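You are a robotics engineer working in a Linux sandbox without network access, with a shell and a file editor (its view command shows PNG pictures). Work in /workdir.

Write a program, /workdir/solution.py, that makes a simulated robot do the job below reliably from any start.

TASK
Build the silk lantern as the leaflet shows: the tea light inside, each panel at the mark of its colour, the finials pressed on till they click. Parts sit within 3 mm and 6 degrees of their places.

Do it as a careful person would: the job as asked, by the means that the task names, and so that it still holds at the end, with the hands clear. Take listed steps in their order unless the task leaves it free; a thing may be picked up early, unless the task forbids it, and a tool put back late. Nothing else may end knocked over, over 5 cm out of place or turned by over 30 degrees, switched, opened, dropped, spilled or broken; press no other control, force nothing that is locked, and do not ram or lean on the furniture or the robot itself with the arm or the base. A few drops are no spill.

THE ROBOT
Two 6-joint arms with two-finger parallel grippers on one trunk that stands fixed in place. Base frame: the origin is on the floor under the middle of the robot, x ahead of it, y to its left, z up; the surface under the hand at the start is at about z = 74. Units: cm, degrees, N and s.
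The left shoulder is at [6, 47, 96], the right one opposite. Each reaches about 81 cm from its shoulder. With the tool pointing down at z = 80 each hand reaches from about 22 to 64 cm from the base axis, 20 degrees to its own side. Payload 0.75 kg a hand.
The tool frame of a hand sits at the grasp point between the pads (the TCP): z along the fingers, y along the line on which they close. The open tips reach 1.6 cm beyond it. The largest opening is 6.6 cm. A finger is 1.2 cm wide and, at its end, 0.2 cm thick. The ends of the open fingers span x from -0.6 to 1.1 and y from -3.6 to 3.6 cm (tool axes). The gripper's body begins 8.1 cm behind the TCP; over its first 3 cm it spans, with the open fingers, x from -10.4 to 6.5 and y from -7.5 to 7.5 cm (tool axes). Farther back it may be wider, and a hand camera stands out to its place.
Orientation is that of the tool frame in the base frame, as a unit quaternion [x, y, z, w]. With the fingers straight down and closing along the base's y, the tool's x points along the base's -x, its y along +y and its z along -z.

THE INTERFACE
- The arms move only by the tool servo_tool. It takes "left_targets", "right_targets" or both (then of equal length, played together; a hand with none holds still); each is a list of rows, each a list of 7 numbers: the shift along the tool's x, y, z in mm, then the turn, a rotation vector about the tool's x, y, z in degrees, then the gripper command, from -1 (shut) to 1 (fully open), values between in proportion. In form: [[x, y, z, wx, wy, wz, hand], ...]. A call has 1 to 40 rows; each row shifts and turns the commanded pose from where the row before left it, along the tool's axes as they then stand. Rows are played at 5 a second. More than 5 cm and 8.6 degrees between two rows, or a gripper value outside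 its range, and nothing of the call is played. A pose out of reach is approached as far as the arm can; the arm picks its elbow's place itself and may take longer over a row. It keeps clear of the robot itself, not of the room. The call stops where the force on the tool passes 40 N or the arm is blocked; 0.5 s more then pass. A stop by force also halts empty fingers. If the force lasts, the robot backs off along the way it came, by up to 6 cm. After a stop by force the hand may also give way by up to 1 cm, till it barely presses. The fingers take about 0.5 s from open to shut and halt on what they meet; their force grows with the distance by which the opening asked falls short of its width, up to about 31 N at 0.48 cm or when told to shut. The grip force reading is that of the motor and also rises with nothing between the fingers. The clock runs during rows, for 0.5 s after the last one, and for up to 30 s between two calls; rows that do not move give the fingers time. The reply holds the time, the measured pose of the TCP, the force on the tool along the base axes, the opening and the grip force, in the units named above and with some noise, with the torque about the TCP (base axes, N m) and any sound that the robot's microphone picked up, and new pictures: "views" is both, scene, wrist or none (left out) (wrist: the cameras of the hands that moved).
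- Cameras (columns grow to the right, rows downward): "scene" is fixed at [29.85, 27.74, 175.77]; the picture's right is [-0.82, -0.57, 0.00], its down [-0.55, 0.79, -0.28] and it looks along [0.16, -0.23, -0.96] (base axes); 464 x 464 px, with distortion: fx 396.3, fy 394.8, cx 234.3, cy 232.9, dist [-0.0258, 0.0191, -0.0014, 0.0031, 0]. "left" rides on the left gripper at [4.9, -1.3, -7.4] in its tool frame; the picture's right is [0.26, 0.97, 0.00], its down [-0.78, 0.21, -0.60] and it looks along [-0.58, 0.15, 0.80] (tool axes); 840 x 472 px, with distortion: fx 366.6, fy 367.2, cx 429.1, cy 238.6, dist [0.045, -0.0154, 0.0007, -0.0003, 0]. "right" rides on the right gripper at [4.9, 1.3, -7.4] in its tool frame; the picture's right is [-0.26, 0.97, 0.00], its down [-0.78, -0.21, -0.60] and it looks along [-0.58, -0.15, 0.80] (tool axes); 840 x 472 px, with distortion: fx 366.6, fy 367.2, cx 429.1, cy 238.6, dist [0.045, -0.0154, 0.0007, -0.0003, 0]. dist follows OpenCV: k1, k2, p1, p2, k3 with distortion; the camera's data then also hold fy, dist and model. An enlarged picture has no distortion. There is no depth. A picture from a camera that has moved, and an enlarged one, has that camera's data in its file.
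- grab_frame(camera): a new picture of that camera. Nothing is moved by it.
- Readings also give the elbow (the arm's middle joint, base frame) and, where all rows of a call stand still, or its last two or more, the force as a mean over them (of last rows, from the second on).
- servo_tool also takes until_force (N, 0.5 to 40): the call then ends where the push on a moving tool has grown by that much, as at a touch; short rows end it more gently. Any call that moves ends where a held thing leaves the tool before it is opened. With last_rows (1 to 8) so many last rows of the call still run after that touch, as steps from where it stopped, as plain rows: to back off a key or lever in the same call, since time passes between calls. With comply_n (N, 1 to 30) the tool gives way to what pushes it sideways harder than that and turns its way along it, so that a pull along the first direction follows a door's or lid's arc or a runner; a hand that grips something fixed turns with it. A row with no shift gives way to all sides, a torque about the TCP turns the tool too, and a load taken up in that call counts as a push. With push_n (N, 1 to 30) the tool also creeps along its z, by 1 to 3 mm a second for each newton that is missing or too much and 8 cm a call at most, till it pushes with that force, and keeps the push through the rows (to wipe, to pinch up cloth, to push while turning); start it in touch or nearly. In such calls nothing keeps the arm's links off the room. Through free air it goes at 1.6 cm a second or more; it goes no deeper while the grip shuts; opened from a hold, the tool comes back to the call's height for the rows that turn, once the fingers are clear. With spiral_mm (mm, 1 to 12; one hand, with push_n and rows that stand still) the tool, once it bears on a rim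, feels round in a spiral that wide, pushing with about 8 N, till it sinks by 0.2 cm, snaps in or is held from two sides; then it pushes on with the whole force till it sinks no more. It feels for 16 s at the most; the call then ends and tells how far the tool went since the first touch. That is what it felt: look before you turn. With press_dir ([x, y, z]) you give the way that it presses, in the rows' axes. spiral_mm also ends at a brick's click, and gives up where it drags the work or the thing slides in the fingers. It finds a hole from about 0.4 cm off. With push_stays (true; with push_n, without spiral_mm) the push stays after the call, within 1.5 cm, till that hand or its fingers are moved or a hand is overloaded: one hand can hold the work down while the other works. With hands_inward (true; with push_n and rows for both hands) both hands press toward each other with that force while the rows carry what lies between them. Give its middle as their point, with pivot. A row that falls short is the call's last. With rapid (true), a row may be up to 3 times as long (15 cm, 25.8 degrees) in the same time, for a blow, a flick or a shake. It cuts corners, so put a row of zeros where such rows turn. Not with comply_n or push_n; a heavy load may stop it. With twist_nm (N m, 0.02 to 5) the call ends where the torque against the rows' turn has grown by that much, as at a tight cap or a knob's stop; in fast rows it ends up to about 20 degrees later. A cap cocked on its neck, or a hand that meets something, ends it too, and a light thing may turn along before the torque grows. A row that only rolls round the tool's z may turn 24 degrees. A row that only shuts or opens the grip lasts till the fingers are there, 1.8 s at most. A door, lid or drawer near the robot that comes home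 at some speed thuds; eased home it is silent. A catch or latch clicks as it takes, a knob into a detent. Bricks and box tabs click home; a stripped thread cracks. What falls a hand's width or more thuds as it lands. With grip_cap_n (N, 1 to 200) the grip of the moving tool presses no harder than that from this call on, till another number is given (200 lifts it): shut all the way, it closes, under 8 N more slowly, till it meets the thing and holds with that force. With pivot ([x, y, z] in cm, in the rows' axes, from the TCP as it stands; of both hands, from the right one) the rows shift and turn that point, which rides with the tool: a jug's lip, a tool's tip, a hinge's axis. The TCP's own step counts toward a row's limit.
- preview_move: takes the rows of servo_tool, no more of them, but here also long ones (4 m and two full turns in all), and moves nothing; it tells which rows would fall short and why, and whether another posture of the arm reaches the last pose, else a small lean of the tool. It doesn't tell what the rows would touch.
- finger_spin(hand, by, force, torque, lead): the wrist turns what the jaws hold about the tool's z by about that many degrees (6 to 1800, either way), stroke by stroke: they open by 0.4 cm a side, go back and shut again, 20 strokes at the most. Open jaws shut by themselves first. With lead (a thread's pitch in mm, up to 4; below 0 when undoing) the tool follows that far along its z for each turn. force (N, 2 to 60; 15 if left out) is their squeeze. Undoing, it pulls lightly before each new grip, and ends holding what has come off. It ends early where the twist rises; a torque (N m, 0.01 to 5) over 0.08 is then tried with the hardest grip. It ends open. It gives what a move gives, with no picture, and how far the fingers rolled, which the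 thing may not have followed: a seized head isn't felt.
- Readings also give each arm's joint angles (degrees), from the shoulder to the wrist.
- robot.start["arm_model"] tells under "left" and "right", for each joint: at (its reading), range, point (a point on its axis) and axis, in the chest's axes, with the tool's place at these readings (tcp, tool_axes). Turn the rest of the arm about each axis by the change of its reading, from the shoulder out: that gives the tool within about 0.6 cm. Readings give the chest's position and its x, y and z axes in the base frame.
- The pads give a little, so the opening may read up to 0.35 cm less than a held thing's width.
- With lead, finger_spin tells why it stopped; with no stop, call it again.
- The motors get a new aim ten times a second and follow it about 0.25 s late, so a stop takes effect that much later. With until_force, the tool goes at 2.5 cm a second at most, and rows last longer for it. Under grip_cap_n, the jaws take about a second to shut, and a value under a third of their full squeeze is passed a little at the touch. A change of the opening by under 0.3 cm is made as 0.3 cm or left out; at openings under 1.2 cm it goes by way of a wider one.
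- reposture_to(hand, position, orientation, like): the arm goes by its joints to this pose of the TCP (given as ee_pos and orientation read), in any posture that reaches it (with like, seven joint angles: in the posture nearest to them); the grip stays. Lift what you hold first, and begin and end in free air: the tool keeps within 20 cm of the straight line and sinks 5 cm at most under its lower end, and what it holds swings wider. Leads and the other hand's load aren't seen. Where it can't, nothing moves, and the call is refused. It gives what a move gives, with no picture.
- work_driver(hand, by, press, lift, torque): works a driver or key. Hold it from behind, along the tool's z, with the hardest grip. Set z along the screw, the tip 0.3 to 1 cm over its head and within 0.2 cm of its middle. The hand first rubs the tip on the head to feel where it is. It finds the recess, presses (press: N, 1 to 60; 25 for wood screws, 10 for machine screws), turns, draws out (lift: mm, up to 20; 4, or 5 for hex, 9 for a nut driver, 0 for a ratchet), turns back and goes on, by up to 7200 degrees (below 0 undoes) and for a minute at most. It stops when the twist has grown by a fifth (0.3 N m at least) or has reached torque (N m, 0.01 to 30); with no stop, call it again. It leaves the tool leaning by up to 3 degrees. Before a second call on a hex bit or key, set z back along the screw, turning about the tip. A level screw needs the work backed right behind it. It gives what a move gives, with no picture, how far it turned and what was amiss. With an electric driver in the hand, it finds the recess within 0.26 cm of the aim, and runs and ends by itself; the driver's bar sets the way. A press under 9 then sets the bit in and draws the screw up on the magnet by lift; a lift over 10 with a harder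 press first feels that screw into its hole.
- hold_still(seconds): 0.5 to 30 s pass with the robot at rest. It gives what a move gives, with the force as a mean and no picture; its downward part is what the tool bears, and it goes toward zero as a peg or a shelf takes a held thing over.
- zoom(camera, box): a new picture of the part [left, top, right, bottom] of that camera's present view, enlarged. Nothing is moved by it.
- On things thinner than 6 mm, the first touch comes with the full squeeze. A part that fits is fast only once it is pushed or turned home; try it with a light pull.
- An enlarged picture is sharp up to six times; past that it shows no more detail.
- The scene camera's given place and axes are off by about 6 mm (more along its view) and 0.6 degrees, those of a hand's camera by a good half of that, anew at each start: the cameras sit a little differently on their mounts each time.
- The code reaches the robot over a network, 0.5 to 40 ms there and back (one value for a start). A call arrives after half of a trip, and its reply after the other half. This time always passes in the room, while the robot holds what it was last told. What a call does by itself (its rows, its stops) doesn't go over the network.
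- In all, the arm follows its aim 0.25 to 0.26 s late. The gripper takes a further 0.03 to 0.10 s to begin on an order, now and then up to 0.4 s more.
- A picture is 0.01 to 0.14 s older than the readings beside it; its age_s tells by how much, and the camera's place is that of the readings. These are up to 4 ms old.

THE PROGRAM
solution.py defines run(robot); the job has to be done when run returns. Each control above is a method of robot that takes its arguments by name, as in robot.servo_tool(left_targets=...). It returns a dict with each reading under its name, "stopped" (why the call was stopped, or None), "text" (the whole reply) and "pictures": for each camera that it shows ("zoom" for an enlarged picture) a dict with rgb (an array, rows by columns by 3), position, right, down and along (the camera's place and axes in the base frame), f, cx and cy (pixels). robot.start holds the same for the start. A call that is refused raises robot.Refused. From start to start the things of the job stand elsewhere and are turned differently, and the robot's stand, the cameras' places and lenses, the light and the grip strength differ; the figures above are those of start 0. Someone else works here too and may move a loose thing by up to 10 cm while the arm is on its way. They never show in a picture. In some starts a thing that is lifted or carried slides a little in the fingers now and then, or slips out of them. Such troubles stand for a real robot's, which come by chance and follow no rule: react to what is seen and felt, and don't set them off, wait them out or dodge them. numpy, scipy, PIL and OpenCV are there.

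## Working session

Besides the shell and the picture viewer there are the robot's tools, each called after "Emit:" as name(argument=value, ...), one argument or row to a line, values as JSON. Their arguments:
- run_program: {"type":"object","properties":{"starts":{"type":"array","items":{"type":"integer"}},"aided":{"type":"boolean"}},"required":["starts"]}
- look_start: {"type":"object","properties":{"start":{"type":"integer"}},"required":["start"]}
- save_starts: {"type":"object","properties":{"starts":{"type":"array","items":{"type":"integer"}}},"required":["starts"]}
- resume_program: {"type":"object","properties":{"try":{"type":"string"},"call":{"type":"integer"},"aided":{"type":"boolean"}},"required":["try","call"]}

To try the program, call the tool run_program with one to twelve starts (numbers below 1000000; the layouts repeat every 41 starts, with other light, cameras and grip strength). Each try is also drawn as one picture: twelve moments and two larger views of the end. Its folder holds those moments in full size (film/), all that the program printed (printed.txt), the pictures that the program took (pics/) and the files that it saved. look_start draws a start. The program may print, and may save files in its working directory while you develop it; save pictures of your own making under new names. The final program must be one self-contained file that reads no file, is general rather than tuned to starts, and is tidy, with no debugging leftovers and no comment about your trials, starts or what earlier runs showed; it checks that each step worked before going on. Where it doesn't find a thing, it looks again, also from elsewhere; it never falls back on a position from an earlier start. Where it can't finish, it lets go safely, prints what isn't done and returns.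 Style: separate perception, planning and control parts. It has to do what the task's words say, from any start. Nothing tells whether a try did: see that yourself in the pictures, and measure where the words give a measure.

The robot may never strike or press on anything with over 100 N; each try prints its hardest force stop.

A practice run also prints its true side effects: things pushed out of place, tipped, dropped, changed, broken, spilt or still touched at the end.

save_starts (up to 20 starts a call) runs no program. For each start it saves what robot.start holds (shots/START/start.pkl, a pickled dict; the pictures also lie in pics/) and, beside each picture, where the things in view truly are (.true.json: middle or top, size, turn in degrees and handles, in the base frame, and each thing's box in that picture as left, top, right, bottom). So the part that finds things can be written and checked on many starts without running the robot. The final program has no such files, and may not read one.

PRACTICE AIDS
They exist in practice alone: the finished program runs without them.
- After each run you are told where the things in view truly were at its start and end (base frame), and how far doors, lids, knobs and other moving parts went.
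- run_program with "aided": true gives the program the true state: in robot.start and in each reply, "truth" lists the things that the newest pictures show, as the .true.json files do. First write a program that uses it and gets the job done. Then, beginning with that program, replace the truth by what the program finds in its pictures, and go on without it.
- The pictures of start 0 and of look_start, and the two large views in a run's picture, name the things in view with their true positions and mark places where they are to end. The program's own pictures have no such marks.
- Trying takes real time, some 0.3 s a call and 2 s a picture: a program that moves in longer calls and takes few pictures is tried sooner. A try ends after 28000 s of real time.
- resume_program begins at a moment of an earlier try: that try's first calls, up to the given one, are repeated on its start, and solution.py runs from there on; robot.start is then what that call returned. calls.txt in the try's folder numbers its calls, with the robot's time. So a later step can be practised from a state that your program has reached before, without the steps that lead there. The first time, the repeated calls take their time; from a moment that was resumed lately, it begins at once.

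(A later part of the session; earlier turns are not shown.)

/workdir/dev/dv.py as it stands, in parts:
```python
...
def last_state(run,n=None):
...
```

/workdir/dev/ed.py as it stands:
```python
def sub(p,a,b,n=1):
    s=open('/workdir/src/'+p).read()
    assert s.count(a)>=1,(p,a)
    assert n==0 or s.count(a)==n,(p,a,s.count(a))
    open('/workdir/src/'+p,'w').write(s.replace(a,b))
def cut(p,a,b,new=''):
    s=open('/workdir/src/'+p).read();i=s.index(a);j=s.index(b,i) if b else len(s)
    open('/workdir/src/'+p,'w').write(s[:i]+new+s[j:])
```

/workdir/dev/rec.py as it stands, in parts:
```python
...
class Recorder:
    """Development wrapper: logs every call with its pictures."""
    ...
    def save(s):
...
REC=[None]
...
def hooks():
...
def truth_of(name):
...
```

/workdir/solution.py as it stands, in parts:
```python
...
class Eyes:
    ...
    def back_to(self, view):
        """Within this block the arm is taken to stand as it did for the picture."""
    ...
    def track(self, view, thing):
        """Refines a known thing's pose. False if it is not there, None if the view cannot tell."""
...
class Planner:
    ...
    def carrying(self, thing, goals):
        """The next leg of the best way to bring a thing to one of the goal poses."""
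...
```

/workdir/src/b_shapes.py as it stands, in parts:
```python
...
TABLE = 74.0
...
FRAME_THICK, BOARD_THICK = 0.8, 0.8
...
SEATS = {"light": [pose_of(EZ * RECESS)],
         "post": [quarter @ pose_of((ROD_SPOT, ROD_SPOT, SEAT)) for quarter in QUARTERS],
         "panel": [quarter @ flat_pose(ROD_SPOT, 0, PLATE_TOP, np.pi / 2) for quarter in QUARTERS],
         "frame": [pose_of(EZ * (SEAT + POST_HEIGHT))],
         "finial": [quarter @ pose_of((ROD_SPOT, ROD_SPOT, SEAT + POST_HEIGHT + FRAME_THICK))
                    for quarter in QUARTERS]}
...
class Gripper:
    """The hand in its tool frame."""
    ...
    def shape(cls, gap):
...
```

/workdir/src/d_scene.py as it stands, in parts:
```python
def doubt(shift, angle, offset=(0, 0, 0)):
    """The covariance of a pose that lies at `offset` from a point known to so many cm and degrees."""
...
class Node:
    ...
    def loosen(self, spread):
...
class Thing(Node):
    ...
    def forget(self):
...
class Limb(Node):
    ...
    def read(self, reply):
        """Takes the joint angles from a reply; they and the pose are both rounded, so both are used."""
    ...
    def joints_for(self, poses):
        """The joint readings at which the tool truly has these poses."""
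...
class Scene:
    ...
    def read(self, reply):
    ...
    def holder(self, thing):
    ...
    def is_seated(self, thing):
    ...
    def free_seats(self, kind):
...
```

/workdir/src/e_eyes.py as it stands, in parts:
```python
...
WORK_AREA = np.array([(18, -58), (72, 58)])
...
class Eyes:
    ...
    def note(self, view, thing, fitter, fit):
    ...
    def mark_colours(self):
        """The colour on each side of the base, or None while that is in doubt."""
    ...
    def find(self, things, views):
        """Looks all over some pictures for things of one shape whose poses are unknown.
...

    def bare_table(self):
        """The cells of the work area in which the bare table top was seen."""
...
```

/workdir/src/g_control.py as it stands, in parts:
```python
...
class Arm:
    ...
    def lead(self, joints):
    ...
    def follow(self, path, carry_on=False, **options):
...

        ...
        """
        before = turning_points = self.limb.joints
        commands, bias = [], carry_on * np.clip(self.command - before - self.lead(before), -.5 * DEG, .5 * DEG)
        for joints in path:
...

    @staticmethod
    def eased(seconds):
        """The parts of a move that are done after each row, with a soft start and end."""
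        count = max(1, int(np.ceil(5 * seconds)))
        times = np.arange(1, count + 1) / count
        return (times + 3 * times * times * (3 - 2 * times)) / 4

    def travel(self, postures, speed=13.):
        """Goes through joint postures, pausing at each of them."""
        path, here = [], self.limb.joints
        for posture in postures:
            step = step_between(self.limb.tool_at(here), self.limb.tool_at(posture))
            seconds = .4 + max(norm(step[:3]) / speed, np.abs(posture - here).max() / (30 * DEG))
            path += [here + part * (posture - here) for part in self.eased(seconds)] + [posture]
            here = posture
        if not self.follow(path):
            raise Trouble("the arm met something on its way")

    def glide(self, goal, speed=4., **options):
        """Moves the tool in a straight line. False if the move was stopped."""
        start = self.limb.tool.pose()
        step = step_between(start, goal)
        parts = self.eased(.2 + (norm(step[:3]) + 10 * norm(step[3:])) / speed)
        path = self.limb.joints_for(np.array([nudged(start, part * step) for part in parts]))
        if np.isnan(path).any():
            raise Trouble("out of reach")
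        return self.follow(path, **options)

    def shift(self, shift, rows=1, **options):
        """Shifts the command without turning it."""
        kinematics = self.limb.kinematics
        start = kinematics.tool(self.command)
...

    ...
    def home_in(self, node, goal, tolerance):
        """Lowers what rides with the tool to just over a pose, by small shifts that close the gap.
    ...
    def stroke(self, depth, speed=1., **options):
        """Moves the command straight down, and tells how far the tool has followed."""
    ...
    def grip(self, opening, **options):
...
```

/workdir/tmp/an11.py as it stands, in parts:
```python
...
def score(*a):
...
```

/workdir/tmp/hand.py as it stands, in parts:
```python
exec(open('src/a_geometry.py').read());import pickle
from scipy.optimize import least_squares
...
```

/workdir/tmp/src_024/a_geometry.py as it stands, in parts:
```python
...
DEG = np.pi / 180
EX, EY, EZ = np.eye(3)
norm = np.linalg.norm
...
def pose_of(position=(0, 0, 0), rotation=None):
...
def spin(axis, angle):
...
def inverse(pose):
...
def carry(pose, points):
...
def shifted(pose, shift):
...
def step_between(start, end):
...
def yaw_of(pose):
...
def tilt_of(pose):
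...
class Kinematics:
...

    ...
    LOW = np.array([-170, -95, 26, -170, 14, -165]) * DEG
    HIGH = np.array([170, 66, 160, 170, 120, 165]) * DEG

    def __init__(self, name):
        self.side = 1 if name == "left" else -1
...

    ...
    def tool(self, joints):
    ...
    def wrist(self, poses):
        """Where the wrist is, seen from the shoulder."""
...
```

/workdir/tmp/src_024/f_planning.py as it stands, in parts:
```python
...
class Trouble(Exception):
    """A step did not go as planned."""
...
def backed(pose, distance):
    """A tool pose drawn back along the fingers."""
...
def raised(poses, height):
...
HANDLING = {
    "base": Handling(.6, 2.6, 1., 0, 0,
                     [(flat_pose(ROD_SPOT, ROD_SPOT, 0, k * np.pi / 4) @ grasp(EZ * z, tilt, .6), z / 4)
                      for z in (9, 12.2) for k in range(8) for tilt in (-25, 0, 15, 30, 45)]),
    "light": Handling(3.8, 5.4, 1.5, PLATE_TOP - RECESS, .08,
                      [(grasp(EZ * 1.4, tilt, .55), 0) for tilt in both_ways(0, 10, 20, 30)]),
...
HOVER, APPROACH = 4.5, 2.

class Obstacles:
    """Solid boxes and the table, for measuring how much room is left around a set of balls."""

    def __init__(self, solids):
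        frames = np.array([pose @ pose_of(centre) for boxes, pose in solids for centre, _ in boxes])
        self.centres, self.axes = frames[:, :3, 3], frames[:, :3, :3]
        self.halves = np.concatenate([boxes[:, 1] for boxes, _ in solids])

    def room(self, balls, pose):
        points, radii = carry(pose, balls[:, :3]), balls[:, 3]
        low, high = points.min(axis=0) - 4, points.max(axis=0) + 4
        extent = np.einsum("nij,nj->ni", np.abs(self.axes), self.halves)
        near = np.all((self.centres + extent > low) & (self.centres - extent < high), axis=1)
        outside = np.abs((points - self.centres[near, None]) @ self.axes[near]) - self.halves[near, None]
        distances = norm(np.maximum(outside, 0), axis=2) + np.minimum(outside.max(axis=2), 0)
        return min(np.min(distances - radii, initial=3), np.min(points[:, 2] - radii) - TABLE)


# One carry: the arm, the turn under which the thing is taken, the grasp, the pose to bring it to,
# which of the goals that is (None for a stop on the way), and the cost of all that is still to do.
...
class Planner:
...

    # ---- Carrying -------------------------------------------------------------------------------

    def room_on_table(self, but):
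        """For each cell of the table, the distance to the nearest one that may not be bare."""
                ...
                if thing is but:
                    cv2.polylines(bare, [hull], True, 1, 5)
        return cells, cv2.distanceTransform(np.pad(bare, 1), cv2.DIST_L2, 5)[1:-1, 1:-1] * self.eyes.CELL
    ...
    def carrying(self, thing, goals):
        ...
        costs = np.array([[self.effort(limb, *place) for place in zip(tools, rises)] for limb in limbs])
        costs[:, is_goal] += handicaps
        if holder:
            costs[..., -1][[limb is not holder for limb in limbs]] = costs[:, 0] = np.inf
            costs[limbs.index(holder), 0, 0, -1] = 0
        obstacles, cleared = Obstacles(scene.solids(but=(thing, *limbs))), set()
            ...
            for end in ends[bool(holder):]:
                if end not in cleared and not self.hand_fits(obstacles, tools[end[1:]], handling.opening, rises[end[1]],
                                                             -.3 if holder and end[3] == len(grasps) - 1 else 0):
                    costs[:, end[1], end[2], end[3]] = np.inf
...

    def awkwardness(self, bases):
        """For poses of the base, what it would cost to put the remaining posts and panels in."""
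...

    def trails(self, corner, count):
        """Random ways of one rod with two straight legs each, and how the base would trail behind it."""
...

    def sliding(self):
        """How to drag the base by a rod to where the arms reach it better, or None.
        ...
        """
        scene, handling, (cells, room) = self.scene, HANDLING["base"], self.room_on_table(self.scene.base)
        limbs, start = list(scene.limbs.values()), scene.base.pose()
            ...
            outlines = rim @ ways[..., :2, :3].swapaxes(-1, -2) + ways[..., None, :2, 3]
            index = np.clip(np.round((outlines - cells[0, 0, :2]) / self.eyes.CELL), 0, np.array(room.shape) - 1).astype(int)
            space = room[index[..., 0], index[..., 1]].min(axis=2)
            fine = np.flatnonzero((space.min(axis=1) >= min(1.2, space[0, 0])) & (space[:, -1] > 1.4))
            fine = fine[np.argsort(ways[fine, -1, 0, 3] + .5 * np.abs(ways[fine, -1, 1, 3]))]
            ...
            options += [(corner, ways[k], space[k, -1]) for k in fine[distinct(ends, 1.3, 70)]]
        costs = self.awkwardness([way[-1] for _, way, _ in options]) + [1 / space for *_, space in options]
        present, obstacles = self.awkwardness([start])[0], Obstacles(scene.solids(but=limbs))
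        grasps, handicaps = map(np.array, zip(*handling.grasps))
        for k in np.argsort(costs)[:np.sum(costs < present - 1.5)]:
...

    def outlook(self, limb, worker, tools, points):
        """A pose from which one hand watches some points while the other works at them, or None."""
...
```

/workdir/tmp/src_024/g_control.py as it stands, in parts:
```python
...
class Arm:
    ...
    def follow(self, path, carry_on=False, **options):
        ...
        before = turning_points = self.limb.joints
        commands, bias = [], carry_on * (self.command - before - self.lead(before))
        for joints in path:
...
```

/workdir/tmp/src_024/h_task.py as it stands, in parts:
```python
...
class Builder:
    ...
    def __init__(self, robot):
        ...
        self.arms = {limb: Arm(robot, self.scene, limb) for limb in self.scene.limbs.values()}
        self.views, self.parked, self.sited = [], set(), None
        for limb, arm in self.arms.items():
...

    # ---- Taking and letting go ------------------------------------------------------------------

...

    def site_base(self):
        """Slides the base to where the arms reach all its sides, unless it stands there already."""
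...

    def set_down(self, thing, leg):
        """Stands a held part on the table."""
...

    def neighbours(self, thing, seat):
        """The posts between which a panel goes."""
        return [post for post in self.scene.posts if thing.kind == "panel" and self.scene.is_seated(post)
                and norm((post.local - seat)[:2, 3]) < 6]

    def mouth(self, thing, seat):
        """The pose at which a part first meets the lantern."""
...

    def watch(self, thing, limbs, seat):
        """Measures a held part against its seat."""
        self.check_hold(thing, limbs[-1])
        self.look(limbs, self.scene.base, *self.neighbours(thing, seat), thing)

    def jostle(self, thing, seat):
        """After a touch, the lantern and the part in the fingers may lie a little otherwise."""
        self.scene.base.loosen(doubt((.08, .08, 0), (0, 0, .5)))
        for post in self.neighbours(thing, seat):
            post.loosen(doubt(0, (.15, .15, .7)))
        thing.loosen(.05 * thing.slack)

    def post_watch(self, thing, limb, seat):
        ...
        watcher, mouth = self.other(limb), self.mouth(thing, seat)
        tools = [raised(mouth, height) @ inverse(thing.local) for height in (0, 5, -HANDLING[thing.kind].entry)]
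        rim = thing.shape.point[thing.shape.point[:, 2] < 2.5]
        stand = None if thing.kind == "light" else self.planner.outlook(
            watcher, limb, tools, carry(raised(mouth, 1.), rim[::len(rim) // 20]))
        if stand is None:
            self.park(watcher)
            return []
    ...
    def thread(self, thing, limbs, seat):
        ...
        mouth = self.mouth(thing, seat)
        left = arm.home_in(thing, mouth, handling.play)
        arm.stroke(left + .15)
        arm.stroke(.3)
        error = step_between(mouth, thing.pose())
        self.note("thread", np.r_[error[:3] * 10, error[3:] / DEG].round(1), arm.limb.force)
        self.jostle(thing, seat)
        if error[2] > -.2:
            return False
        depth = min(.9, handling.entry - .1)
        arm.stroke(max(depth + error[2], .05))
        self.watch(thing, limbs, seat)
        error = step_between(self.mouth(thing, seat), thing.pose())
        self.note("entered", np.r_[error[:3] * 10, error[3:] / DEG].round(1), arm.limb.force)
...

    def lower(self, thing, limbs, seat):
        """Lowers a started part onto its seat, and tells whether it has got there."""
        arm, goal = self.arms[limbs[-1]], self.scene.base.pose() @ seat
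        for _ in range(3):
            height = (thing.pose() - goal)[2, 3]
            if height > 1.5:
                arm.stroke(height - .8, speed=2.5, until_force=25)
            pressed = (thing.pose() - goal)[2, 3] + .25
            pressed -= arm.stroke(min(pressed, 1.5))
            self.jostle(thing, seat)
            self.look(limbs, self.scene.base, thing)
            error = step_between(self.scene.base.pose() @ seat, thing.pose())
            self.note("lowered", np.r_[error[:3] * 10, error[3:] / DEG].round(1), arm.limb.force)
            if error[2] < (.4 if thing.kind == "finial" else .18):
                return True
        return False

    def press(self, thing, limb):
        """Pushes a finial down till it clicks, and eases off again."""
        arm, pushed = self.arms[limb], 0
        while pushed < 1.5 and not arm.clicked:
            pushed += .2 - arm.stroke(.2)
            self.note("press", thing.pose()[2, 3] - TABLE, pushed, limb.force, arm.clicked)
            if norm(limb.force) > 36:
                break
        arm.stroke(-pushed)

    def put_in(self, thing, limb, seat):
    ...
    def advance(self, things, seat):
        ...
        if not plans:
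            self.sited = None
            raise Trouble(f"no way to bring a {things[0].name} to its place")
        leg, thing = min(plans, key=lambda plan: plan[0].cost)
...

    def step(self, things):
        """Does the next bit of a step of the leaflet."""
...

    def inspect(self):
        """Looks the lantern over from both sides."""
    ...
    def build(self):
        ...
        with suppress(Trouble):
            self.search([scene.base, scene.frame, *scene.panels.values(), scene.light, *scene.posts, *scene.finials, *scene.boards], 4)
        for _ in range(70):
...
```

```bash
cd /workdir && python - <<'E'
exec(open('dev/ed.py').read())
sub('g_control.py',"commands, bias = [], carry_on * np.clip(self.command - before - self.lead(before), -.5 * DEG, .5 * DEG)","commands, bias = [], carry_on * (self.command - before - self.lead(before))")
sub('a_geometry.py','''    HIGH = np.array([170, 66, 160, 170, 120, 165]) * DEG
''','''    HIGH = np.array([170, 66, 160, 170, 120, 165]) * DEG
    SPAN = 60.1
''')
cut('f_planning.py','class Obstacles:','# One carry','''class Obstacles:
    """Solid boxes and a floor, for measuring how much room is left around a set of balls."""

    def __init__(self, solids):
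        frames = np.array([pose @ pose_of(centre) for boxes, pose in solids for centre, _ in boxes]).reshape(-1, 4, 4)
        self.centres, self.axes = frames[:, :3, 3], frames[:, :3, :3]
        self.halves = np.array([half for boxes, _ in solids for _, half in boxes]).reshape(-1, 3)

    def room(self, balls, pose, floor=TABLE):
        points, radii = carry(pose, balls[:, :3]), balls[:, 3]
        low, high = points.min(axis=0) - 4, points.max(axis=0) + 4
        extent = np.einsum("nij,nj->ni", np.abs(self.axes), self.halves)
        near = np.all((self.centres + extent > low) & (self.centres - extent < high), axis=1)
        outside = np.abs((points - self.centres[near, None]) @ self.axes[near]) - self.halves[near, None]
        distances = norm(np.maximum(outside, 0), axis=2) + np.minimum(outside.max(axis=2), 0)
        return min(np.min(distances - radii, initial=3), np.min(points[:, 2] - radii) - floor)


''')
cut('f_planning.py','    @staticmethod\n    def strain','    # ---- Carrying','''    @staticmethod
    def strain(limb, tools):
        """Grows as the joints near their limits or the arm is stretched, and is infinite beyond that."""
        margin = limb.kinematics.margin(limb.joints_for(tools))
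        spare = np.maximum(limb.kinematics.SPAN - norm(limb.kinematics.wrist(tools), axis=-1), 0)
        return np.where(margin > 0, np.exp(-np.abs(margin) / (7 * DEG)) + 3 * np.exp(-spare / .9), np.inf)

    def effort(self, limb, tools, rise):
        """The cost of working at tool poses, from which the hand has to rise and to draw back."""
        tilt = np.arccos(np.clip(-tools[..., 2, 2], -1, 1))
        cost, down = np.full(tilt.shape, np.inf), tilt < 56 * DEG
        tools = tools[down]
        cost[down] = (tilt[down] / (30 * DEG)) ** 2 + np.max(
            [self.strain(limb, poses) for poses in (tools, raised(tools, rise), backed(tools, HOVER))], axis=0)
        return cost

    @staticmethod
    def hand_fits(obstacles, tool, opening, rise, floor=TABLE, least=0.):
        balls = Gripper.balls(opening)
        poses = [tool, *(backed(tool, back) for back in (1.5, 3, HOVER)),
                 *(raised(tool, height) for height in np.arange(rise, 0, -2.5))]
        return all(obstacles.room(balls, pose, floor) > least for pose in poses)

    def footing(self, thing, tools, opening):
        """A cost for grasps whose finger tips come down lower than a board, but not over bare table."""
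        tips = np.array([(Gripper.PAD_MIDDLE, side * (opening / 2 + .1), Gripper.TIP) for side in (1, -1)])
        tips = tips @ tools[..., :3, :3].swapaxes(-1, -2) + tools[..., None, :3, 3]
        room = self.eyes.read_cells(self.room_on_table(thing, 1)[1], tips)
        return np.sum((tips[..., 2] < TABLE + BOARD_THICK + .2) * np.exp(-room / .5), axis=-1)

''')
sub('f_planning.py','def room_on_table(self, but):','def room_on_table(self, but, rim=5):')
sub('f_planning.py','cv2.polylines(bare, [hull], True, 1, 5)','cv2.polylines(bare, [hull], True, 1, rim)')
sub('f_planning.py','''        costs[:, is_goal] += handicaps
''','''        costs[:, is_goal] += handicaps
        costs[:, 0] += self.footing(thing, tools[0], handling.opening)
        floors = (thing.shape.point @ places[:, 2, :3].T).min(axis=0) + places[:, 2, 3]
''')
sub('f_planning.py','''rises[end[1]],
                                                             -.3 if''','''rises[end[1]],
                                                             floors[end[1]], -.3 if''')
cut('f_planning.py','    def awkwardness','    def trails','''    def awkwardness(self, bases, jobs):
        """For poses of the base, what it would cost to do some jobs: a part, its seat and a weight each."""
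        total, limbs = np.zeros(len(bases)), self.scene.limbs.values()
        for thing, seat, weight in jobs:
            handling, symmetries = HANDLING[thing.kind], thing.shape.symmetries
            grasps, handicaps = map(np.array, zip(*handling.grasps))
            holds = symmetries[::1 + len(symmetries) // 8, None] @ grasps if thing.shape.round else symmetries[:, None] @ grasps
            picks = np.array([self.effort(limb, thing.pose() @ holds, handling.lift).min(axis=0) for limb in limbs])
            if thing.kind != "panel":
                picks = np.minimum(picks, picks.min() + self.RELAY)
            goals = bases @ seat
            puts = np.array([self.effort(limb, goals[:, None, None] @ holds, handling.entry + APPROACH + .5).min(axis=1)
                             for limb in limbs]) + handicaps
            shoulder = min((limb.kinematics.shoulder for limb in limbs), key=lambda point: norm(point - thing.centre()))
            total += weight * np.minimum((picks[:, None] + puts).min(axis=(0, 2)),
                                         norm((goals[:, :3, 3] - shoulder)[:, :2], axis=1).clip(50) - 38)
        return total

''')
sub('f_planning.py','def sliding(self):','def sliding(self, jobs):')
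sub('f_planning.py','''            index = np.clip(np.round((outlines - cells[0, 0, :2]) / self.eyes.CELL), 0, np.array(room.shape) - 1).astype(int)
            space = room[index[..., 0], index[..., 1]].min(axis=2)
''','''            space = self.eyes.read_cells(room, outlines).min(axis=2)
''')
sub('f_planning.py','scene, handling, (cells, room) = self.scene, HANDLING["base"], self.room_on_table(self.scene.base)','scene, handling, room = self.scene, HANDLING["base"], self.room_on_table(self.scene.base)[1]')
sub('f_planning.py','''        costs = self.awkwardness([way[-1] for _, way, _ in options]) + [1 / space for *_, space in options]
        present, obstacles = self.awkwardness([start])[0], Obstacles(scene.solids(but=limbs))
''','''        present, *costs = self.awkwardness(np.array([start, *(way[-1] for _, way, _ in options)]), jobs)
        costs = np.add(costs, [1 / space for *_, space in options])
        obstacles = Obstacles(scene.solids(but=limbs))
''')
cut('f_planning.py','    def outlook(',None,'''    def outlook(self, limb, points, other_eye, distances, rises, hands=()):
        """A pose from which a hand sees some points near by and otherwise than another eye, or None.

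        The hands are the boxes and poses of the other hand while it works there.
        """
        lens, middle = self.eyes.lenses[limb.name], points.mean(axis=0)
        home = np.arctan2(*(limb.kinematics.shoulder - middle)[1::-1])
        aim = spin(EX, np.arctan2(100 - lens.centre[1], lens.focal[1]))
        cameras = np.array([
            pose_of(middle) @ spin(EZ, home + bearing * DEG) @ spin(EY, -rise * DEG) @ pose_of(EX * distance)
            @ spin(EY, -np.pi / 2) for bearing in range(-180, 180, 18) for rise in rises for distance in distances])
        rolls = np.array([spin(EZ, k * np.pi / 6) @ aim for k in range(12)])
        stands = np.concatenate([[limb.tool.pose()], (cameras[:, None] @ rolls).reshape(-1, 4, 4) @ inverse(limb.camera.local)])
        stands = stands[self.strain(limb, stands) < .8]
        if hands:
            stands = stands[(stands[:, 1, 3] - middle[1]) * limb.kinematics.side > 7]
        eyes = (stands @ limb.camera.local)[:, :3, 3]
        rays, own = middle - eyes, middle - other_eye
        worth = norm(np.cross(rays, own), axis=1) / norm(own) / norm(rays, axis=1) ** 1.6
        travel = np.abs(limb.joints_for(stands) - limb.joints).max(axis=1)
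        worth *= (self.sight(limb, stands, points) > 0).mean(axis=1) ** 2 / (1 + .1 * travel + .5 * (travel > 1e-3))
        limbs = self.scene.limbs.values()
        solids = self.scene.solids(but=(*limbs, *filter(self.scene.holder, self.scene.things)))
        obstacles, balls = Obstacles([*solids, *hands]), Gripper.balls(Gripper.OPEN)
        for k in np.argsort(-worth)[:300]:
            hidden = np.any([blocked(carry(inverse(pose), eyes[k]), carry(inverse(pose), points), boxes, 0)
                             for boxes, pose in [*solids, *hands[:1]]], axis=0)
            if hidden.mean() < .3 and obstacles.room(balls, stands[k], TABLE + 1.5) > 2.5:
                return stands[k]
        return None
''')
sub('e_eyes.py','''    def bare_table(self):''','''    def read_cells(self, cells, points):
        index = np.round((points[..., :2] - WORK_AREA[0]) / self.CELL).astype(int).clip(0, np.array(cells.shape) - 1)
        return cells[index[..., 0], index[..., 1]]

    def bare_table(self):''')
# task
sub('h_task.py',"*scene.posts, *scene.finials, *scene.boards], 4)","*scene.posts, *scene.finials], 4)")
sub('h_task.py','''    # ---- Taking and letting go''','''    def study(self, thing):
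        """Finds a small part anew from near by, since from afar it is not plain how it lies."""
        centre, views = thing.centre(), []
        limb = min(self.free_limbs(), key=lambda limb: norm(limb.kinematics.shoulder - centre))
        thing.forget()
        eye = centre + EZ
        for _ in range(3):
            stand = self.planner.outlook(limb, centre + .8 * np.eye(3), eye, (17, 20, 24, 29), (45, 58, 71))
            if stand is not None:
                self.arms[limb].grip(Gripper.OPEN)
                self.go(limb, stand)
                views.append(self.snap(limb))
                eye = limb.camera.pose()[:3, 3]
        self.eyes.find([thing], views or self.views)
        thing.studied = thing.known
        self.note("STUDY", thing.name, centre, thing.known, thing.centre(), tilt_of(thing.pose()) / DEG, [(t.score.round(2), round(tilt_of(t.pose) / DEG)) for t in self.eyes.trials[1]], [(t["centre"], t["tilt"]) for t in truth_of(thing.name) if norm(t["centre"][:2] - centre[:2]) < 3][:1])

    # ---- Taking and letting go''')
cut('h_task.py','    def site_base','    def set_down','''    def site_base(self, kind):
        """Slides the base to where the arms reach it well in this step, unless it stands there already."""
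        base = self.scene.base
        if kind not in self.sited or norm(step_between(self.sited[kind], base.pose()) * (1, 1, 1, 10, 10, 10)) > 2.5:
            jobs = [(thing, seat, 1 if thing.kind == kind else .5) for things in self.to_do()
                    for thing, seat in zip(things, self.seats(things)) if thing.known]
            for _ in range(2):
                plan = self.planner.sliding(jobs)
                if not plan:
                    break
                self.note("slide", plan[0].limb.name, plan[0].target[:2, 3], yaw_of(plan[0].target) / DEG, plan[0].cost)
                self.slide_base(*plan)
            self.sited = {kind: base.pose()}

''')
sub('h_task.py',"self.views, self.parked, self.sited = [], set(), None","self.views, self.parked, self.sited = [], set(), {}")
sub('h_task.py',"            self.sited = None\n","            self.sited = {}\n")
cut('h_task.py','    def watch(','    def jostle','''    def watch(self, thing, limbs, seat):
        """Measures a held part against its seat."""
        self.check_hold(thing, limbs[-1])
        self.look(limbs, self.scene.base, *self.neighbours(thing, seat), thing)

''')
cut('h_task.py','    def neighbours(','    def mouth','''    def neighbours(self, thing, seat):
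        """The posts between which a panel goes, or the frame onto which a finial goes."""
        near = {"panel": self.scene.posts, "finial": [self.scene.frame]}.get(thing.kind, ())
        return [each for each in near if self.scene.is_seated(each) and norm((each.local - seat)[:2, 3]) < 8]

''')
sub('h_task.py','''        for post in self.neighbours(thing, seat):
            post.loosen(doubt(0, (.15, .15, .7)))
''','''        for neighbour in self.neighbours(thing, seat):
            neighbour.loosen(.05 * neighbour.slack)
''')
cut('h_task.py','        tools = [raised(mouth, height) @','        if stand is None:\n            self.park','''        tools = [raised(mouth, height) @ inverse(thing.local) for height in (0, 5, -HANDLING[thing.kind].entry)]
        rim = thing.shape.point[thing.shape.point[:, 2] < 2.5]
        stand = None if thing.kind == "light" else self.planner.outlook(
            watcher, carry(raised(mouth, 1.), rim[::len(rim) // 20]), (tools[0] @ limb.camera.local)[:3, 3],
            (19, 24, 30), (25, 38, 50), [(Gripper.boxes(limb.gap), tool) for tool in tools])
''')
cut('h_task.py','        left = arm.home_in(','        depth = min(.9','''        left = arm.home_in(thing, mouth, handling.play)
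        free = arm.limb.force[2]
        for depth in (left + .15, .2, .2, .2, .2):
            arm.stroke(depth)
            error, blocked = step_between(mouth, thing.pose()), arm.limb.force[2] > free + 4.5
            self.note("thread", np.r_[error[:3] * 10, error[3:] / DEG].round(1), arm.limb.force, free)
            if blocked or error[2] < -.28:
                break
        self.jostle(thing, seat)
        if error[2] > (-.38 if blocked else -.28):
            return False
''')
cut('h_task.py','    def lower(','    def press','''    def lower(self, thing, limbs, seat):
        """Lowers a started part onto its seat, and tells whether it has got there."""
        arm, entry = self.arms[limbs[-1]], HANDLING[thing.kind].entry
        for _ in range(3):
            goal = raised(self.mouth(thing, seat), -entry)
            height = (thing.pose() - goal)[2, 3]
            for k, rest in enumerate(np.linspace(height, .5, 1 + int((height + .5) / 1.8))[1:]):
                arm.glide(raised(goal, rest) @ inverse(thing.local), speed=3, carry_on=k > 0, until_force=25)
                error = step_between(raised(goal, rest), thing.pose())
                self.note("down", np.r_[error[:3] * 10, error[3:] / DEG].round(1), arm.limb.force)
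                if error[2] > .8:
                    break
            free = arm.limb.force[2]
            for _ in range(6):
                height = (thing.pose() - goal)[2, 3]
                if height < -.15 or arm.limb.force[2] > free + 6:
                    break
                arm.stroke(np.clip(height, .2, .5))
            self.jostle(thing, seat)
            self.watch(thing, limbs, seat)
            error = step_between(self.scene.base.pose() @ seat, thing.pose())
            self.note("lowered", np.r_[error[:3] * 10, error[3:] / DEG].round(1), arm.limb.force)
            if error[2] < (.4 if thing.kind == "finial" else .2):
                return True
        return False

''')
sub('h_task.py','''        self.look(limbs, self.scene.base, thing)
        self.note("RESULT"''','''        self.look(limbs, self.scene.base, *self.neighbours(thing, seat), thing)
        self.note("RESULT"''')
cut('h_task.py','    def step(','    def inspect','''    def seats(self, things):
        """The seats for some like parts: a panel's is at its mark, and of the others the farthest come first."""
        scene, kind = self.scene, things[0].kind
        if kind != "panel":
            return sorted(scene.free_seats(kind), key=lambda seat: -(scene.base.pose() @ seat)[:2, 3] @ (1, 1))
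        colours = self.eyes.mark_colours()
        return [SEATS[kind][colours.index(panel.name.split()[0])] for panel in things if colours]

    def step(self, things):
        """Does the next bit of a step of the leaflet."""
        scene, kind = self.scene, things[0].kind
        holding = [thing for thing in things if scene.holder(thing)]
        self.search([scene.base] + ([] if holding else things), 4)
        things = [thing for thing in things if thing.known and not scene.is_seated(thing)]
        if not (scene.base.known and things):
            raise Trouble(f"the {kind if scene.base.known else 'base'} is not to be found")
        if kind == "panel":
            things = [min(things, key=lambda panel: (not panel.parent, panel.centre()[0]))]
        if not self.seats(things):
            self.inspect()
            raise Trouble("the colours of the marks are in doubt")
        if not holding:
            self.site_base(kind)
            for thing in things:
                if thing.shape.round and not thing.studied:
                    return self.study(thing)
        return self.advance(things, self.seats(things)[0])

''')
E
grep -n "blocked" src/h_task.py
```

```text
271:            error, blocked = step_between(mouth, thing.pose()), arm.limb.force[2] > free + 4.5
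273:            if blocked or error[2] < -.28:
276:        if error[2] > (-.38 if blocked else -.28):
```

```bash
cd /workdir && sed -i 's/error, blocked = step_between/error, resisted = step_between/; s/if blocked or error\[2\]/if resisted or error[2]/; s/(-.38 if blocked else/(-.38 if resisted else/' src/h_task.py && cat > dev/mk.sh <<'E'
#!/bin/bash
# builds a development solution.py
cd /workdir
cat src/*.py dev/rec.py > solution.py
cat >> solution.py <<EOT

def run(robot):
    r=REC[0]=Recorder(robot);hooks()
    S=int(os.getcwd().split('start')[-1])
    if 1000<=S<3000:
        to_do=Builder.to_do;Builder.to_do=lambda s:[t for t in to_do(s) if t[0].kind in (('finial',) if S<2000 else ('post','panel'))]
    try:
        b=Builder(r);b.build();b.finish()
    except Exception:traceback.print_exc(file=open('notes.txt','a'));print('EXC')
    finally:r.save()
EOT
python -c "import solution"
E
dev/mk.sh && cat > tmp/t21.py <<'E'
exec(open('/workdir/dev/dv.py').read())
def fix(b):
    sc=b.scene
    for t in sc.things:
        t.studied=False
        if t.kind=='board':t.known=False
    for v in b.views:v.confirms=set()
    b.sited={};return sc,b.planner
for run in('024_start5','024_start0'):
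  for n in(0,6,-1):
    b=last_state(run,n);sc,P=fix(b);todo=b.to_do();kind=todo[0][0].kind;t0=time.time()
    jobs=[(thing, seat, 1 if thing.kind == kind else .5) for things in todo for thing, seat in zip(things, b.seats(things)) if thing.known]
    plan=P.sliding(jobs);print(run,n,kind,sc.base.pose()[:2,3],P.awkwardness(sc.base.pose()[None],jobs),plan and (plan[0].target[:2,3],plan[0].cost),time.time()-t0)
b=last_state('024_start5');sc,P=fix(b)
for f in sc.finials:
    t0=time.time()
    try:l=P.carrying(f,[sc.base.pose()@SEATS['finial'][0]]);print(l.limb.name,l.goal,l.cost,time.time()-t0)
    except Trouble as e:print(e)
    eye=f.centre()+EZ
    for _ in range(3):
        s=P.outlook(sc.limbs['right'],f.centre()+.8*np.eye(3),eye,(17,20,24,29),(45,58,71));eye=(s@sc.limbs['right'].camera.local)[:3,3];print(' ',eye-f.centre(),s[:3,3],time.time()-t0)
for v in b.views:
    with b.eyes.back_to(v):print([b.eyes.track(v,t) for t in (sc.base,sc.frame,*sc.posts,*sc.panels.values())])
E
python tmp/t21.py
```

```text
024_start5 0 light [43.686 13.005] [27.957] (array([29.151, 10.641]), np.float64(19.036206269358438)) 0.7194356918334961
024_start5 6 panel [27.247  8.642] [9.917] None 0.6194260120391846
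024_start5 -1 finial [27.235  8.807] [19.785] None 0.9325323104858398
024_start0 0 light [47.711 -1.153] [47.9] (array([34.616, -2.544]), np.float64(18.776548259343837)) 1.273240089416504
024_start0 6 panel [35.51  -1.626] [17.139] None 0.7857916355133057
024_start0 -1 panel [35.536 -1.572] [15.343] None 0.8034615516662598
right 0 2.3837580989885083 1.3861148357391357Traceback (most recent call last):
  File "/workdir/tmp/t21.py", line 21, in <module>
    s=P.outlook(sc.limbs['right'],f.centre()+.8*np.eye(3),eye,(17,20,24,29),(45,58,71));eye=(s@sc.limbs['right'].camera.local)[:3,3];print(' ',eye-f.centre(),s[:3,3],time.time()-t0)
                                                                                             ~^~~~~~~~~~~~~~~~~~~~~~~~~~~~~~~
ValueError: matmul: Input operand 0 does not have enough dimensions (has 0, gufunc core with signature (n?,k),(k,m?)->(n?,m?) requires 1)
```

```bash
cd /workdir && cat > tmp/t21.py <<'E'
exec(open('/workdir/dev/dv.py').read())
def fix(b):
    sc=b.scene
    for t in sc.things:
        t.studied=False
        if t.kind=='board':t.known=False
    for v in b.views:v.confirms=set()
    b.sited={};return sc,b.planner
b=last_state('024_start0',6);sc,P=fix(b);todo=b.to_do();kind=todo[0][0].kind
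jobs=[(thing, seat, 1 if thing.kind == kind else .5) for things in todo for thing, seat in zip(things, b.seats(things)) if thing.known]
B=sc.base.pose()
for j in jobs:print(j[0].name,j[0].centre().round(1),P.awkwardness(np.array([shifted(B,s) for s in((0,0,0),(-3,0,0),(0,3,0),(0,-3,0),(-6,0,0))]),[j]).round(1))
room=P.room_on_table(sc.base)[1];im=cv2.resize(np.clip(room*40,0,255).astype(np.uint8)[::-1,::-1],None,fx=4,fy=4,interpolation=0);cv2.imwrite('tmp/a.png',im)
b=last_state('024_start5');sc,P=fix(b)
for f in sc.finials:
    t0=time.time()
    try:l=P.carrying(f,[sc.base.pose()@SEATS['finial'][0]]);print(l.limb.name,l.goal,l.cost,time.time()-t0)
    except Trouble as e:print(e)
    eye=f.centre()+EZ;f.known=False
    for _ in range(3):
        s=P.outlook(sc.limbs['right'],f.centre()+.8*np.eye(3),eye,(17,20,24,29),(45,58,71));eye=(s@sc.limbs['right'].camera.local)[:3,3];print(' ',eye-f.centre(),s[:3,3],time.time()-t0)
    f.known=True
for v in b.views:
    with b.eyes.back_to(v):print([b.eyes.track(v,t) for t in (sc.base,sc.frame,*sc.posts,*sc.panels.values())])
E
python tmp/t21.py
```

```text
red panel [45.8 25.3 79.3] [0.1 0.  0.  0.7 0. ]
black panel [51.4 25.3 79.3] [1.8 1.5 1.  3.  1.2]
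blue panel [57.  25.4 79.3] [0.1 0.1 0.1 0.6 0.1]
top frame [ 39.  -25.3  76.4] [0. 0. 0. 0. 0.]
finial [ 52.5 -36.2  75. ] [11.2 10.3 12.4 10.   9.5]
finial [ 51.9 -28.7  75.5] [0.2 0.2 0.6 0.1 0.1]
finial [ 56.4 -30.4  75.3] [0.1 0.1 0.1 0.1 0.1]
finial [ 60.5 -36.7  74.4] [3.7 3.7 3.7 3.7 3.7]
right 0 2.3837580989885083 1.5885999202728271
  [-4.209 11.423 12.287] [44.013 -9.707 83.573] 1.6072018146514893
  [ 3.62  -8.094 14.683] [ 46.897 -20.372  81.798] 1.6325702667236328
  [-4.209 11.423 12.287] [44.013 -9.707 83.573] 1.6504881381988525
right 0 2.3723696105252823 1.474198818206787
  [ 0.81  12.275 12.287] [ 45.963 -14.972  83.409] 1.4979207515716553
  [-0.14  -8.733 14.683] [ 45.453 -26.263  81.964] 1.533381700515747
  [-2.928 11.855 12.287] [ 45.876 -15.584  83.739] 1.5567116737365723
right 0 2.428679510474971 1.6611671447753906
  [10.161 -6.56  12.287] [ 53.557 -17.732  82.924] 1.6842076778411865
  [-7.034  9.817 12.287] [47.648 -9.608 83.722] 1.707657814025879
  [ 5.738 -6.89  14.683] [ 53.283 -19.11   81.948] 1.7455575466156006
no way to bring the finial to its place
  [ 2.849 12.007 12.287] [ 50.417 -23.561  82.798] 1.8778164386749268
  [-1.669 -8.532 14.683] [ 46.121 -32.938  81.58 ] 1.9233131408691406
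  [ 2.849 12.007 12.287] [ 50.417 -23.561  82.798] 1.9504022598266602
[True, True, True, True, None, True, True, None, None, False]
[True, True, True, None, None, None, True, True, None, None]
```

View /workdir/tmp/a.png

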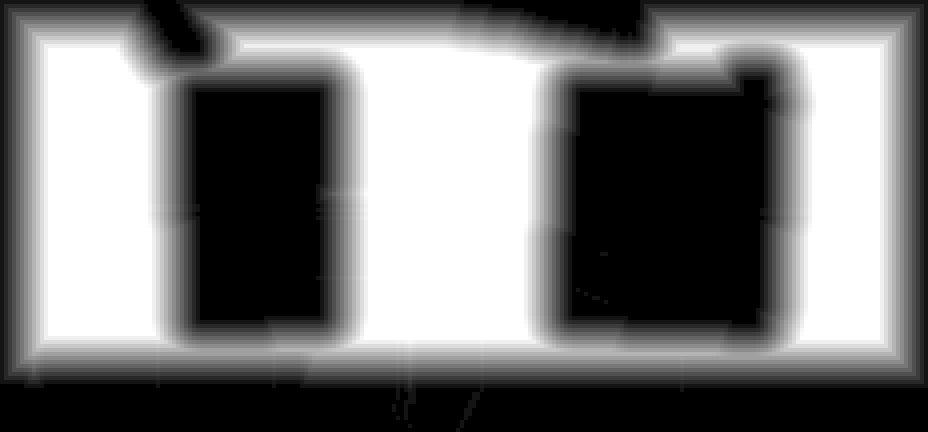

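```bash
cd /workdir && python - <<'E'
exec(open('dev/ed.py').read())
sub('f_planning.py','def outlook(self, limb, points, other_eye,','def outlook(self, limb, points, other_eyes,')
sub('f_planning.py','otherwise than another eye, or None','otherwise than other eyes do, or None')
sub('f_planning.py','''        rays, own = middle - eyes, middle - other_eye
        worth = norm(np.cross(rays, own), axis=1) / norm(own) / norm(rays, axis=1) ** 1.6
''','''        rays = middle - eyes
        worth = np.min([norm(np.cross(rays, middle - eye), axis=1) / norm(middle - eye) for eye in other_eyes], axis=0)
        worth /= norm(rays, axis=1) ** 1.6
''')
sub('h_task.py','''        eye = centre + EZ
''','''        eyes = [centre + 50 * EZ]
''')
sub('h_task.py','np.eye(3), eye, (17','np.eye(3), eyes, (17')
sub('h_task.py','eye = limb.camera.pose()[:3, 3]','eyes.append(limb.camera.pose()[:3, 3])')
sub('h_task.py','(tools[0] @ limb.camera.local)[:3, 3],','[(tools[0] @ limb.camera.local)[:3, 3]],')
E
dev/mk.sh
```

```text
(no output)
```

Emit:
run_program(
  starts=[1025,1031,1040],
  aided=true,
)

```text
start 1025: the program ran to its end; ended at 1306 s after 767 calls; force stops 0; side effects: lantern base is still touched; picture: runs/025_start1025/film.png
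truly, at the start (base frame, cm): lantern base middle [47.6, -0.8, 80.3], turned -178.0 degrees; grooved post middle [50.7, -18.0, 79.5], turned -92.0 degrees; grooved post middle [57.2, -18.2, 79.5], turned -92.0 degrees; grooved post middle [50.5, -24.0, 79.5], turned -92.0 degrees; grooved post middle [57.0, -24.2, 79.5], turned -92.0 degrees; battery tea light middle [30.7, 17.6, 76.4], turned 99.0 degrees; red silk panel middle [45.8, 25.4, 79.3], turned -89.0 degrees; blue silk panel middle [56.8, 25.6, 79.3], turned -89.0 degrees; black silk panel middle [51.3, 25.5, 79.3], turned -89.0 degrees; yellow silk panel middle [40.3, 25.3, 79.3], turned -89.0 degrees; lantern top frame middle [39.1, -25.1, 76.4], turned -92.0 degrees; gold finial middle [52.0, -28.4, 75.8], turned 79.0 degrees; gold finial middle [56.6, -29.9, 75.8], turned 88.0 degrees; gold finial middle [52.6, -35.8, 75.8], turned -164.0 degrees; gold finial middle [60.7, -35.8, 74.9], turned -90.0 degrees; panel board middle [45.9, 25.4, 75.3], turned -89.0 degrees
truly, at the end (base frame, cm): lantern base middle [24.4, -46.9, 97.5], turned -106.0 degrees; grooved post middle [50.8, -18.0, 79.5], turned -92.0 degrees; grooved post middle [57.3, -18.2, 79.5], turned -92.0 degrees; grooved post middle [50.6, -24.0, 79.5], turned -92.0 degrees; grooved post middle [57.1, -24.2, 79.5], turned -92.0 degrees; battery tea light middle [30.7, 17.6, 76.4], turned 99.0 degrees; red silk panel middle [45.8, 25.4, 79.3], turned -89.0 degrees; blue silk panel middle [56.8, 25.6, 79.3], turned -89.0 degrees; black silk panel middle [51.3, 25.5, 79.3], turned -89.0 degrees; yellow silk panel middle [40.3, 25.3, 79.3], turned -89.0 degrees; lantern top frame middle [39.2, -25.1, 76.4], turned -92.0 degrees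; gold finial middle [26.1, -43.9, 106.4], turned 166.0 degrees; gold finial middle [56.7, -29.9, 75.8], turned 88.0 degrees; gold finial middle [60.9, -35.8, 74.9], turned -92.0 degrees; post board middle [46.1, -25.3, 75.2], turned -92.0 degrees; panel board middle [45.9, 25.4, 75.3], turned -89.0 degrees
Trouble: the finial does not go in
Trouble: the finial does not go in
Trouble: the base is not where it was
Trouble: the base is not to be found
Trouble: the base is not to be found
Trouble: the base is not to be found
Trouble: the base is not to be found
Trouble: the base is not to be found
Trouble: the base is not to be found
Trouble: the base is not to be found
Trouble: the base is not to be found
Not in place: finial, finial, finial
calls 767 pictures 160 t 1306.0 real 1712 s, in calls 1395 s

start 1031: the program ran to its end; ended at 1192 s after 610 calls; force stops 0; side effects: lantern base is still touched; picture: runs/025_start1031/film.png
truly, at the start (base frame, cm): lantern base middle [45.2, 5.6, 80.3], turned -119.0 degrees; grooved post middle [48.9, -12.0, 79.5], turned -90.0 degrees; grooved post middle [55.4, -12.0, 79.5], turned -90.0 degrees; grooved post middle [48.9, -18.0, 79.5], turned -90.0 degrees; grooved post middle [55.4, -18.0, 79.5], turned -90.0 degrees; battery tea light middle [30.5, 22.9, 76.5], turned -156.0 degrees; red silk panel middle [45.3, 26.7, 79.3], turned -90.0 degrees; blue silk panel middle [56.3, 26.8, 79.3], turned -90.0 degrees; black silk panel middle [50.8, 26.7, 79.3], turned -90.0 degrees; yellow silk panel middle [39.8, 26.7, 79.3], turned -90.0 degrees; lantern top frame middle [37.6, -19.4, 76.4], turned -90.0 degrees; gold finial middle [46.8, -23.2, 75.8], turned 49.0 degrees; gold finial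 middle [53.2, -22.8, 75.8], turned -98.0 degrees; gold finial middle [47.6, -33.2, 74.9], turned 155.0 degrees; gold finial middle [60.4, -29.8, 75.0], turned -53.0 degrees; panel board middle [45.4, 26.7, 75.3], turned -90.0 degrees
truly, at the end (base frame, cm): lantern base middle [36.3, 43.6, 97.4], turned 130.0 degrees; grooved post middle [48.9, -12.0, 79.5], turned -90.0 degrees; grooved post middle [55.4, -12.0, 79.5], turned -90.0 degrees; grooved post middle [48.9, -18.0, 79.5], turned -90.0 degrees; grooved post middle [55.4, -18.0, 79.5], turned -90.0 degrees; battery tea light middle [30.5, 22.9, 76.5], turned -156.0 degrees; red silk panel middle [38.8, 36.9, 74.9], turned 177.0 degrees; blue silk panel middle [56.3, 26.3, 79.3], turned -90.0 degrees; black silk panel middle [55.8, 34.9, 74.9], turned -82.0 degrees; yellow silk panel middle [33.8, 38.2, 74.6], turned 169.0 degrees; lantern top frame middle [37.6, -19.4, 76.4], turned -90.0 degrees; gold finial middle [46.8, -23.2, 75.8], turned 49.0 degrees; gold finial middle [40.0, 36.5, 102.8], turned 114.0 degrees; gold finial middle [47.6, -33.2, 74.9], turned 155.0 degrees; gold finial middle [34.0, 43.5, 106.7], turned -142.0 degrees; panel board middle [45.4, 26.7, 75.3], turned -90.0 degrees
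Trouble: the finial does not go in
Trouble: the base is not where it was
Trouble: the base is not to be found
Trouble: the base is not to be found
Trouble: the base is not to be found
Trouble: the base is not to be found
Trouble: the base is not to be found
Trouble: the base is not to be found
Trouble: the base is not to be found
Trouble: the base is not to be found
Not in place: finial, finial, finial
calls 610 pictures 134 t 1191.5 real 1675 s, in calls 1372 s

start 1040: the program ran to its end; ended at 598 s after 293 calls; force stops 0; side effects: none; picture: runs/025_start1040/film.png
truly, at the start (base frame, cm): lantern base middle [46.9, 0.9, 80.3], turned 23.0 degrees; grooved post middle [49.5, -16.9, 79.5], turned -87.0 degrees; grooved post middle [56.0, -16.6, 79.5], turned -87.0 degrees; grooved post middle [49.8, -22.9, 79.5], turned -87.0 degrees; grooved post middle [56.3, -22.6, 79.5], turned -87.0 degrees; battery tea light middle [35.6, 28.3, 76.7], turned 172.0 degrees; red silk panel middle [46.6, 23.7, 79.3], turned -88.0 degrees; blue silk panel middle [57.6, 24.2, 79.3], turned -88.0 degrees; black silk panel middle [52.1, 23.9, 79.3], turned -88.0 degrees; yellow silk panel middle [41.1, 23.5, 79.3], turned -88.0 degrees; lantern top frame middle [38.6, -25.0, 76.4], turned -87.0 degrees; gold finial middle [48.3, -28.3, 75.8], turned 3.0 degrees; gold finial middle [57.8, -31.3, 75.8], turned -103.0 degrees; gold finial middle [54.9, -37.0, 74.9], turned 170.0 degrees; gold finial middle [58.5, -36.8, 74.9], turned 19.0 degrees; panel board middle [46.8, 23.7, 75.3], turned -88.0 degrees
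truly, at the end (base frame, cm): lantern base middle [33.9, -4.3, 80.3], turned 0.0 degrees; grooved post middle [49.5, -16.9, 79.5], turned -87.0 degrees; grooved post middle [56.0, -16.6, 79.5], turned -87.0 degrees; grooved post middle [49.8, -22.9, 79.5], turned -87.0 degrees; grooved post middle [56.3, -22.6, 79.5], turned -87.0 degrees; battery tea light middle [35.6, 28.3, 76.7], turned 172.0 degrees; red silk panel middle [46.6, 23.7, 79.3], turned -88.0 degrees; blue silk panel middle [57.6, 24.2, 79.3], turned -88.0 degrees; black silk panel middle [52.1, 23.9, 79.3], turned -88.0 degrees; yellow silk panel middle [41.1, 23.5, 79.3], turned -88.0 degrees; lantern top frame middle [38.5, -25.0, 76.4], turned -87.0 degrees; gold finial middle [29.0, 0.7, 86.8], turned 53.0 degrees; gold finial middle [39.0, 0.7, 86.8], turned -71.0 degrees; gold finial middle [38.9, -9.3, 86.8], turned -4.0 degrees; gold finial middle [58.5, -36.8, 74.9], turned 19.0 degrees; post board middle [45.3, -24.6, 75.2], turned -87.0 degrees
Trouble: the finial is not where it was
Trouble: no way to bring a finial to its place
Trouble: no way to bring a finial to its place
Trouble: no way to bring a finial to its place
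Trouble: no way to bring a finial to its place
Trouble: no way to bring a finial to its place
Trouble: no way to bring a finial to its place
Trouble: no way to bring a finial to its place
Trouble: no way to bring a finial to its place
Trouble: no way to bring a finial to its place
Not in place: finial
calls 293 pictures 74 t 597.6 real 727 s, in calls 542 s
```

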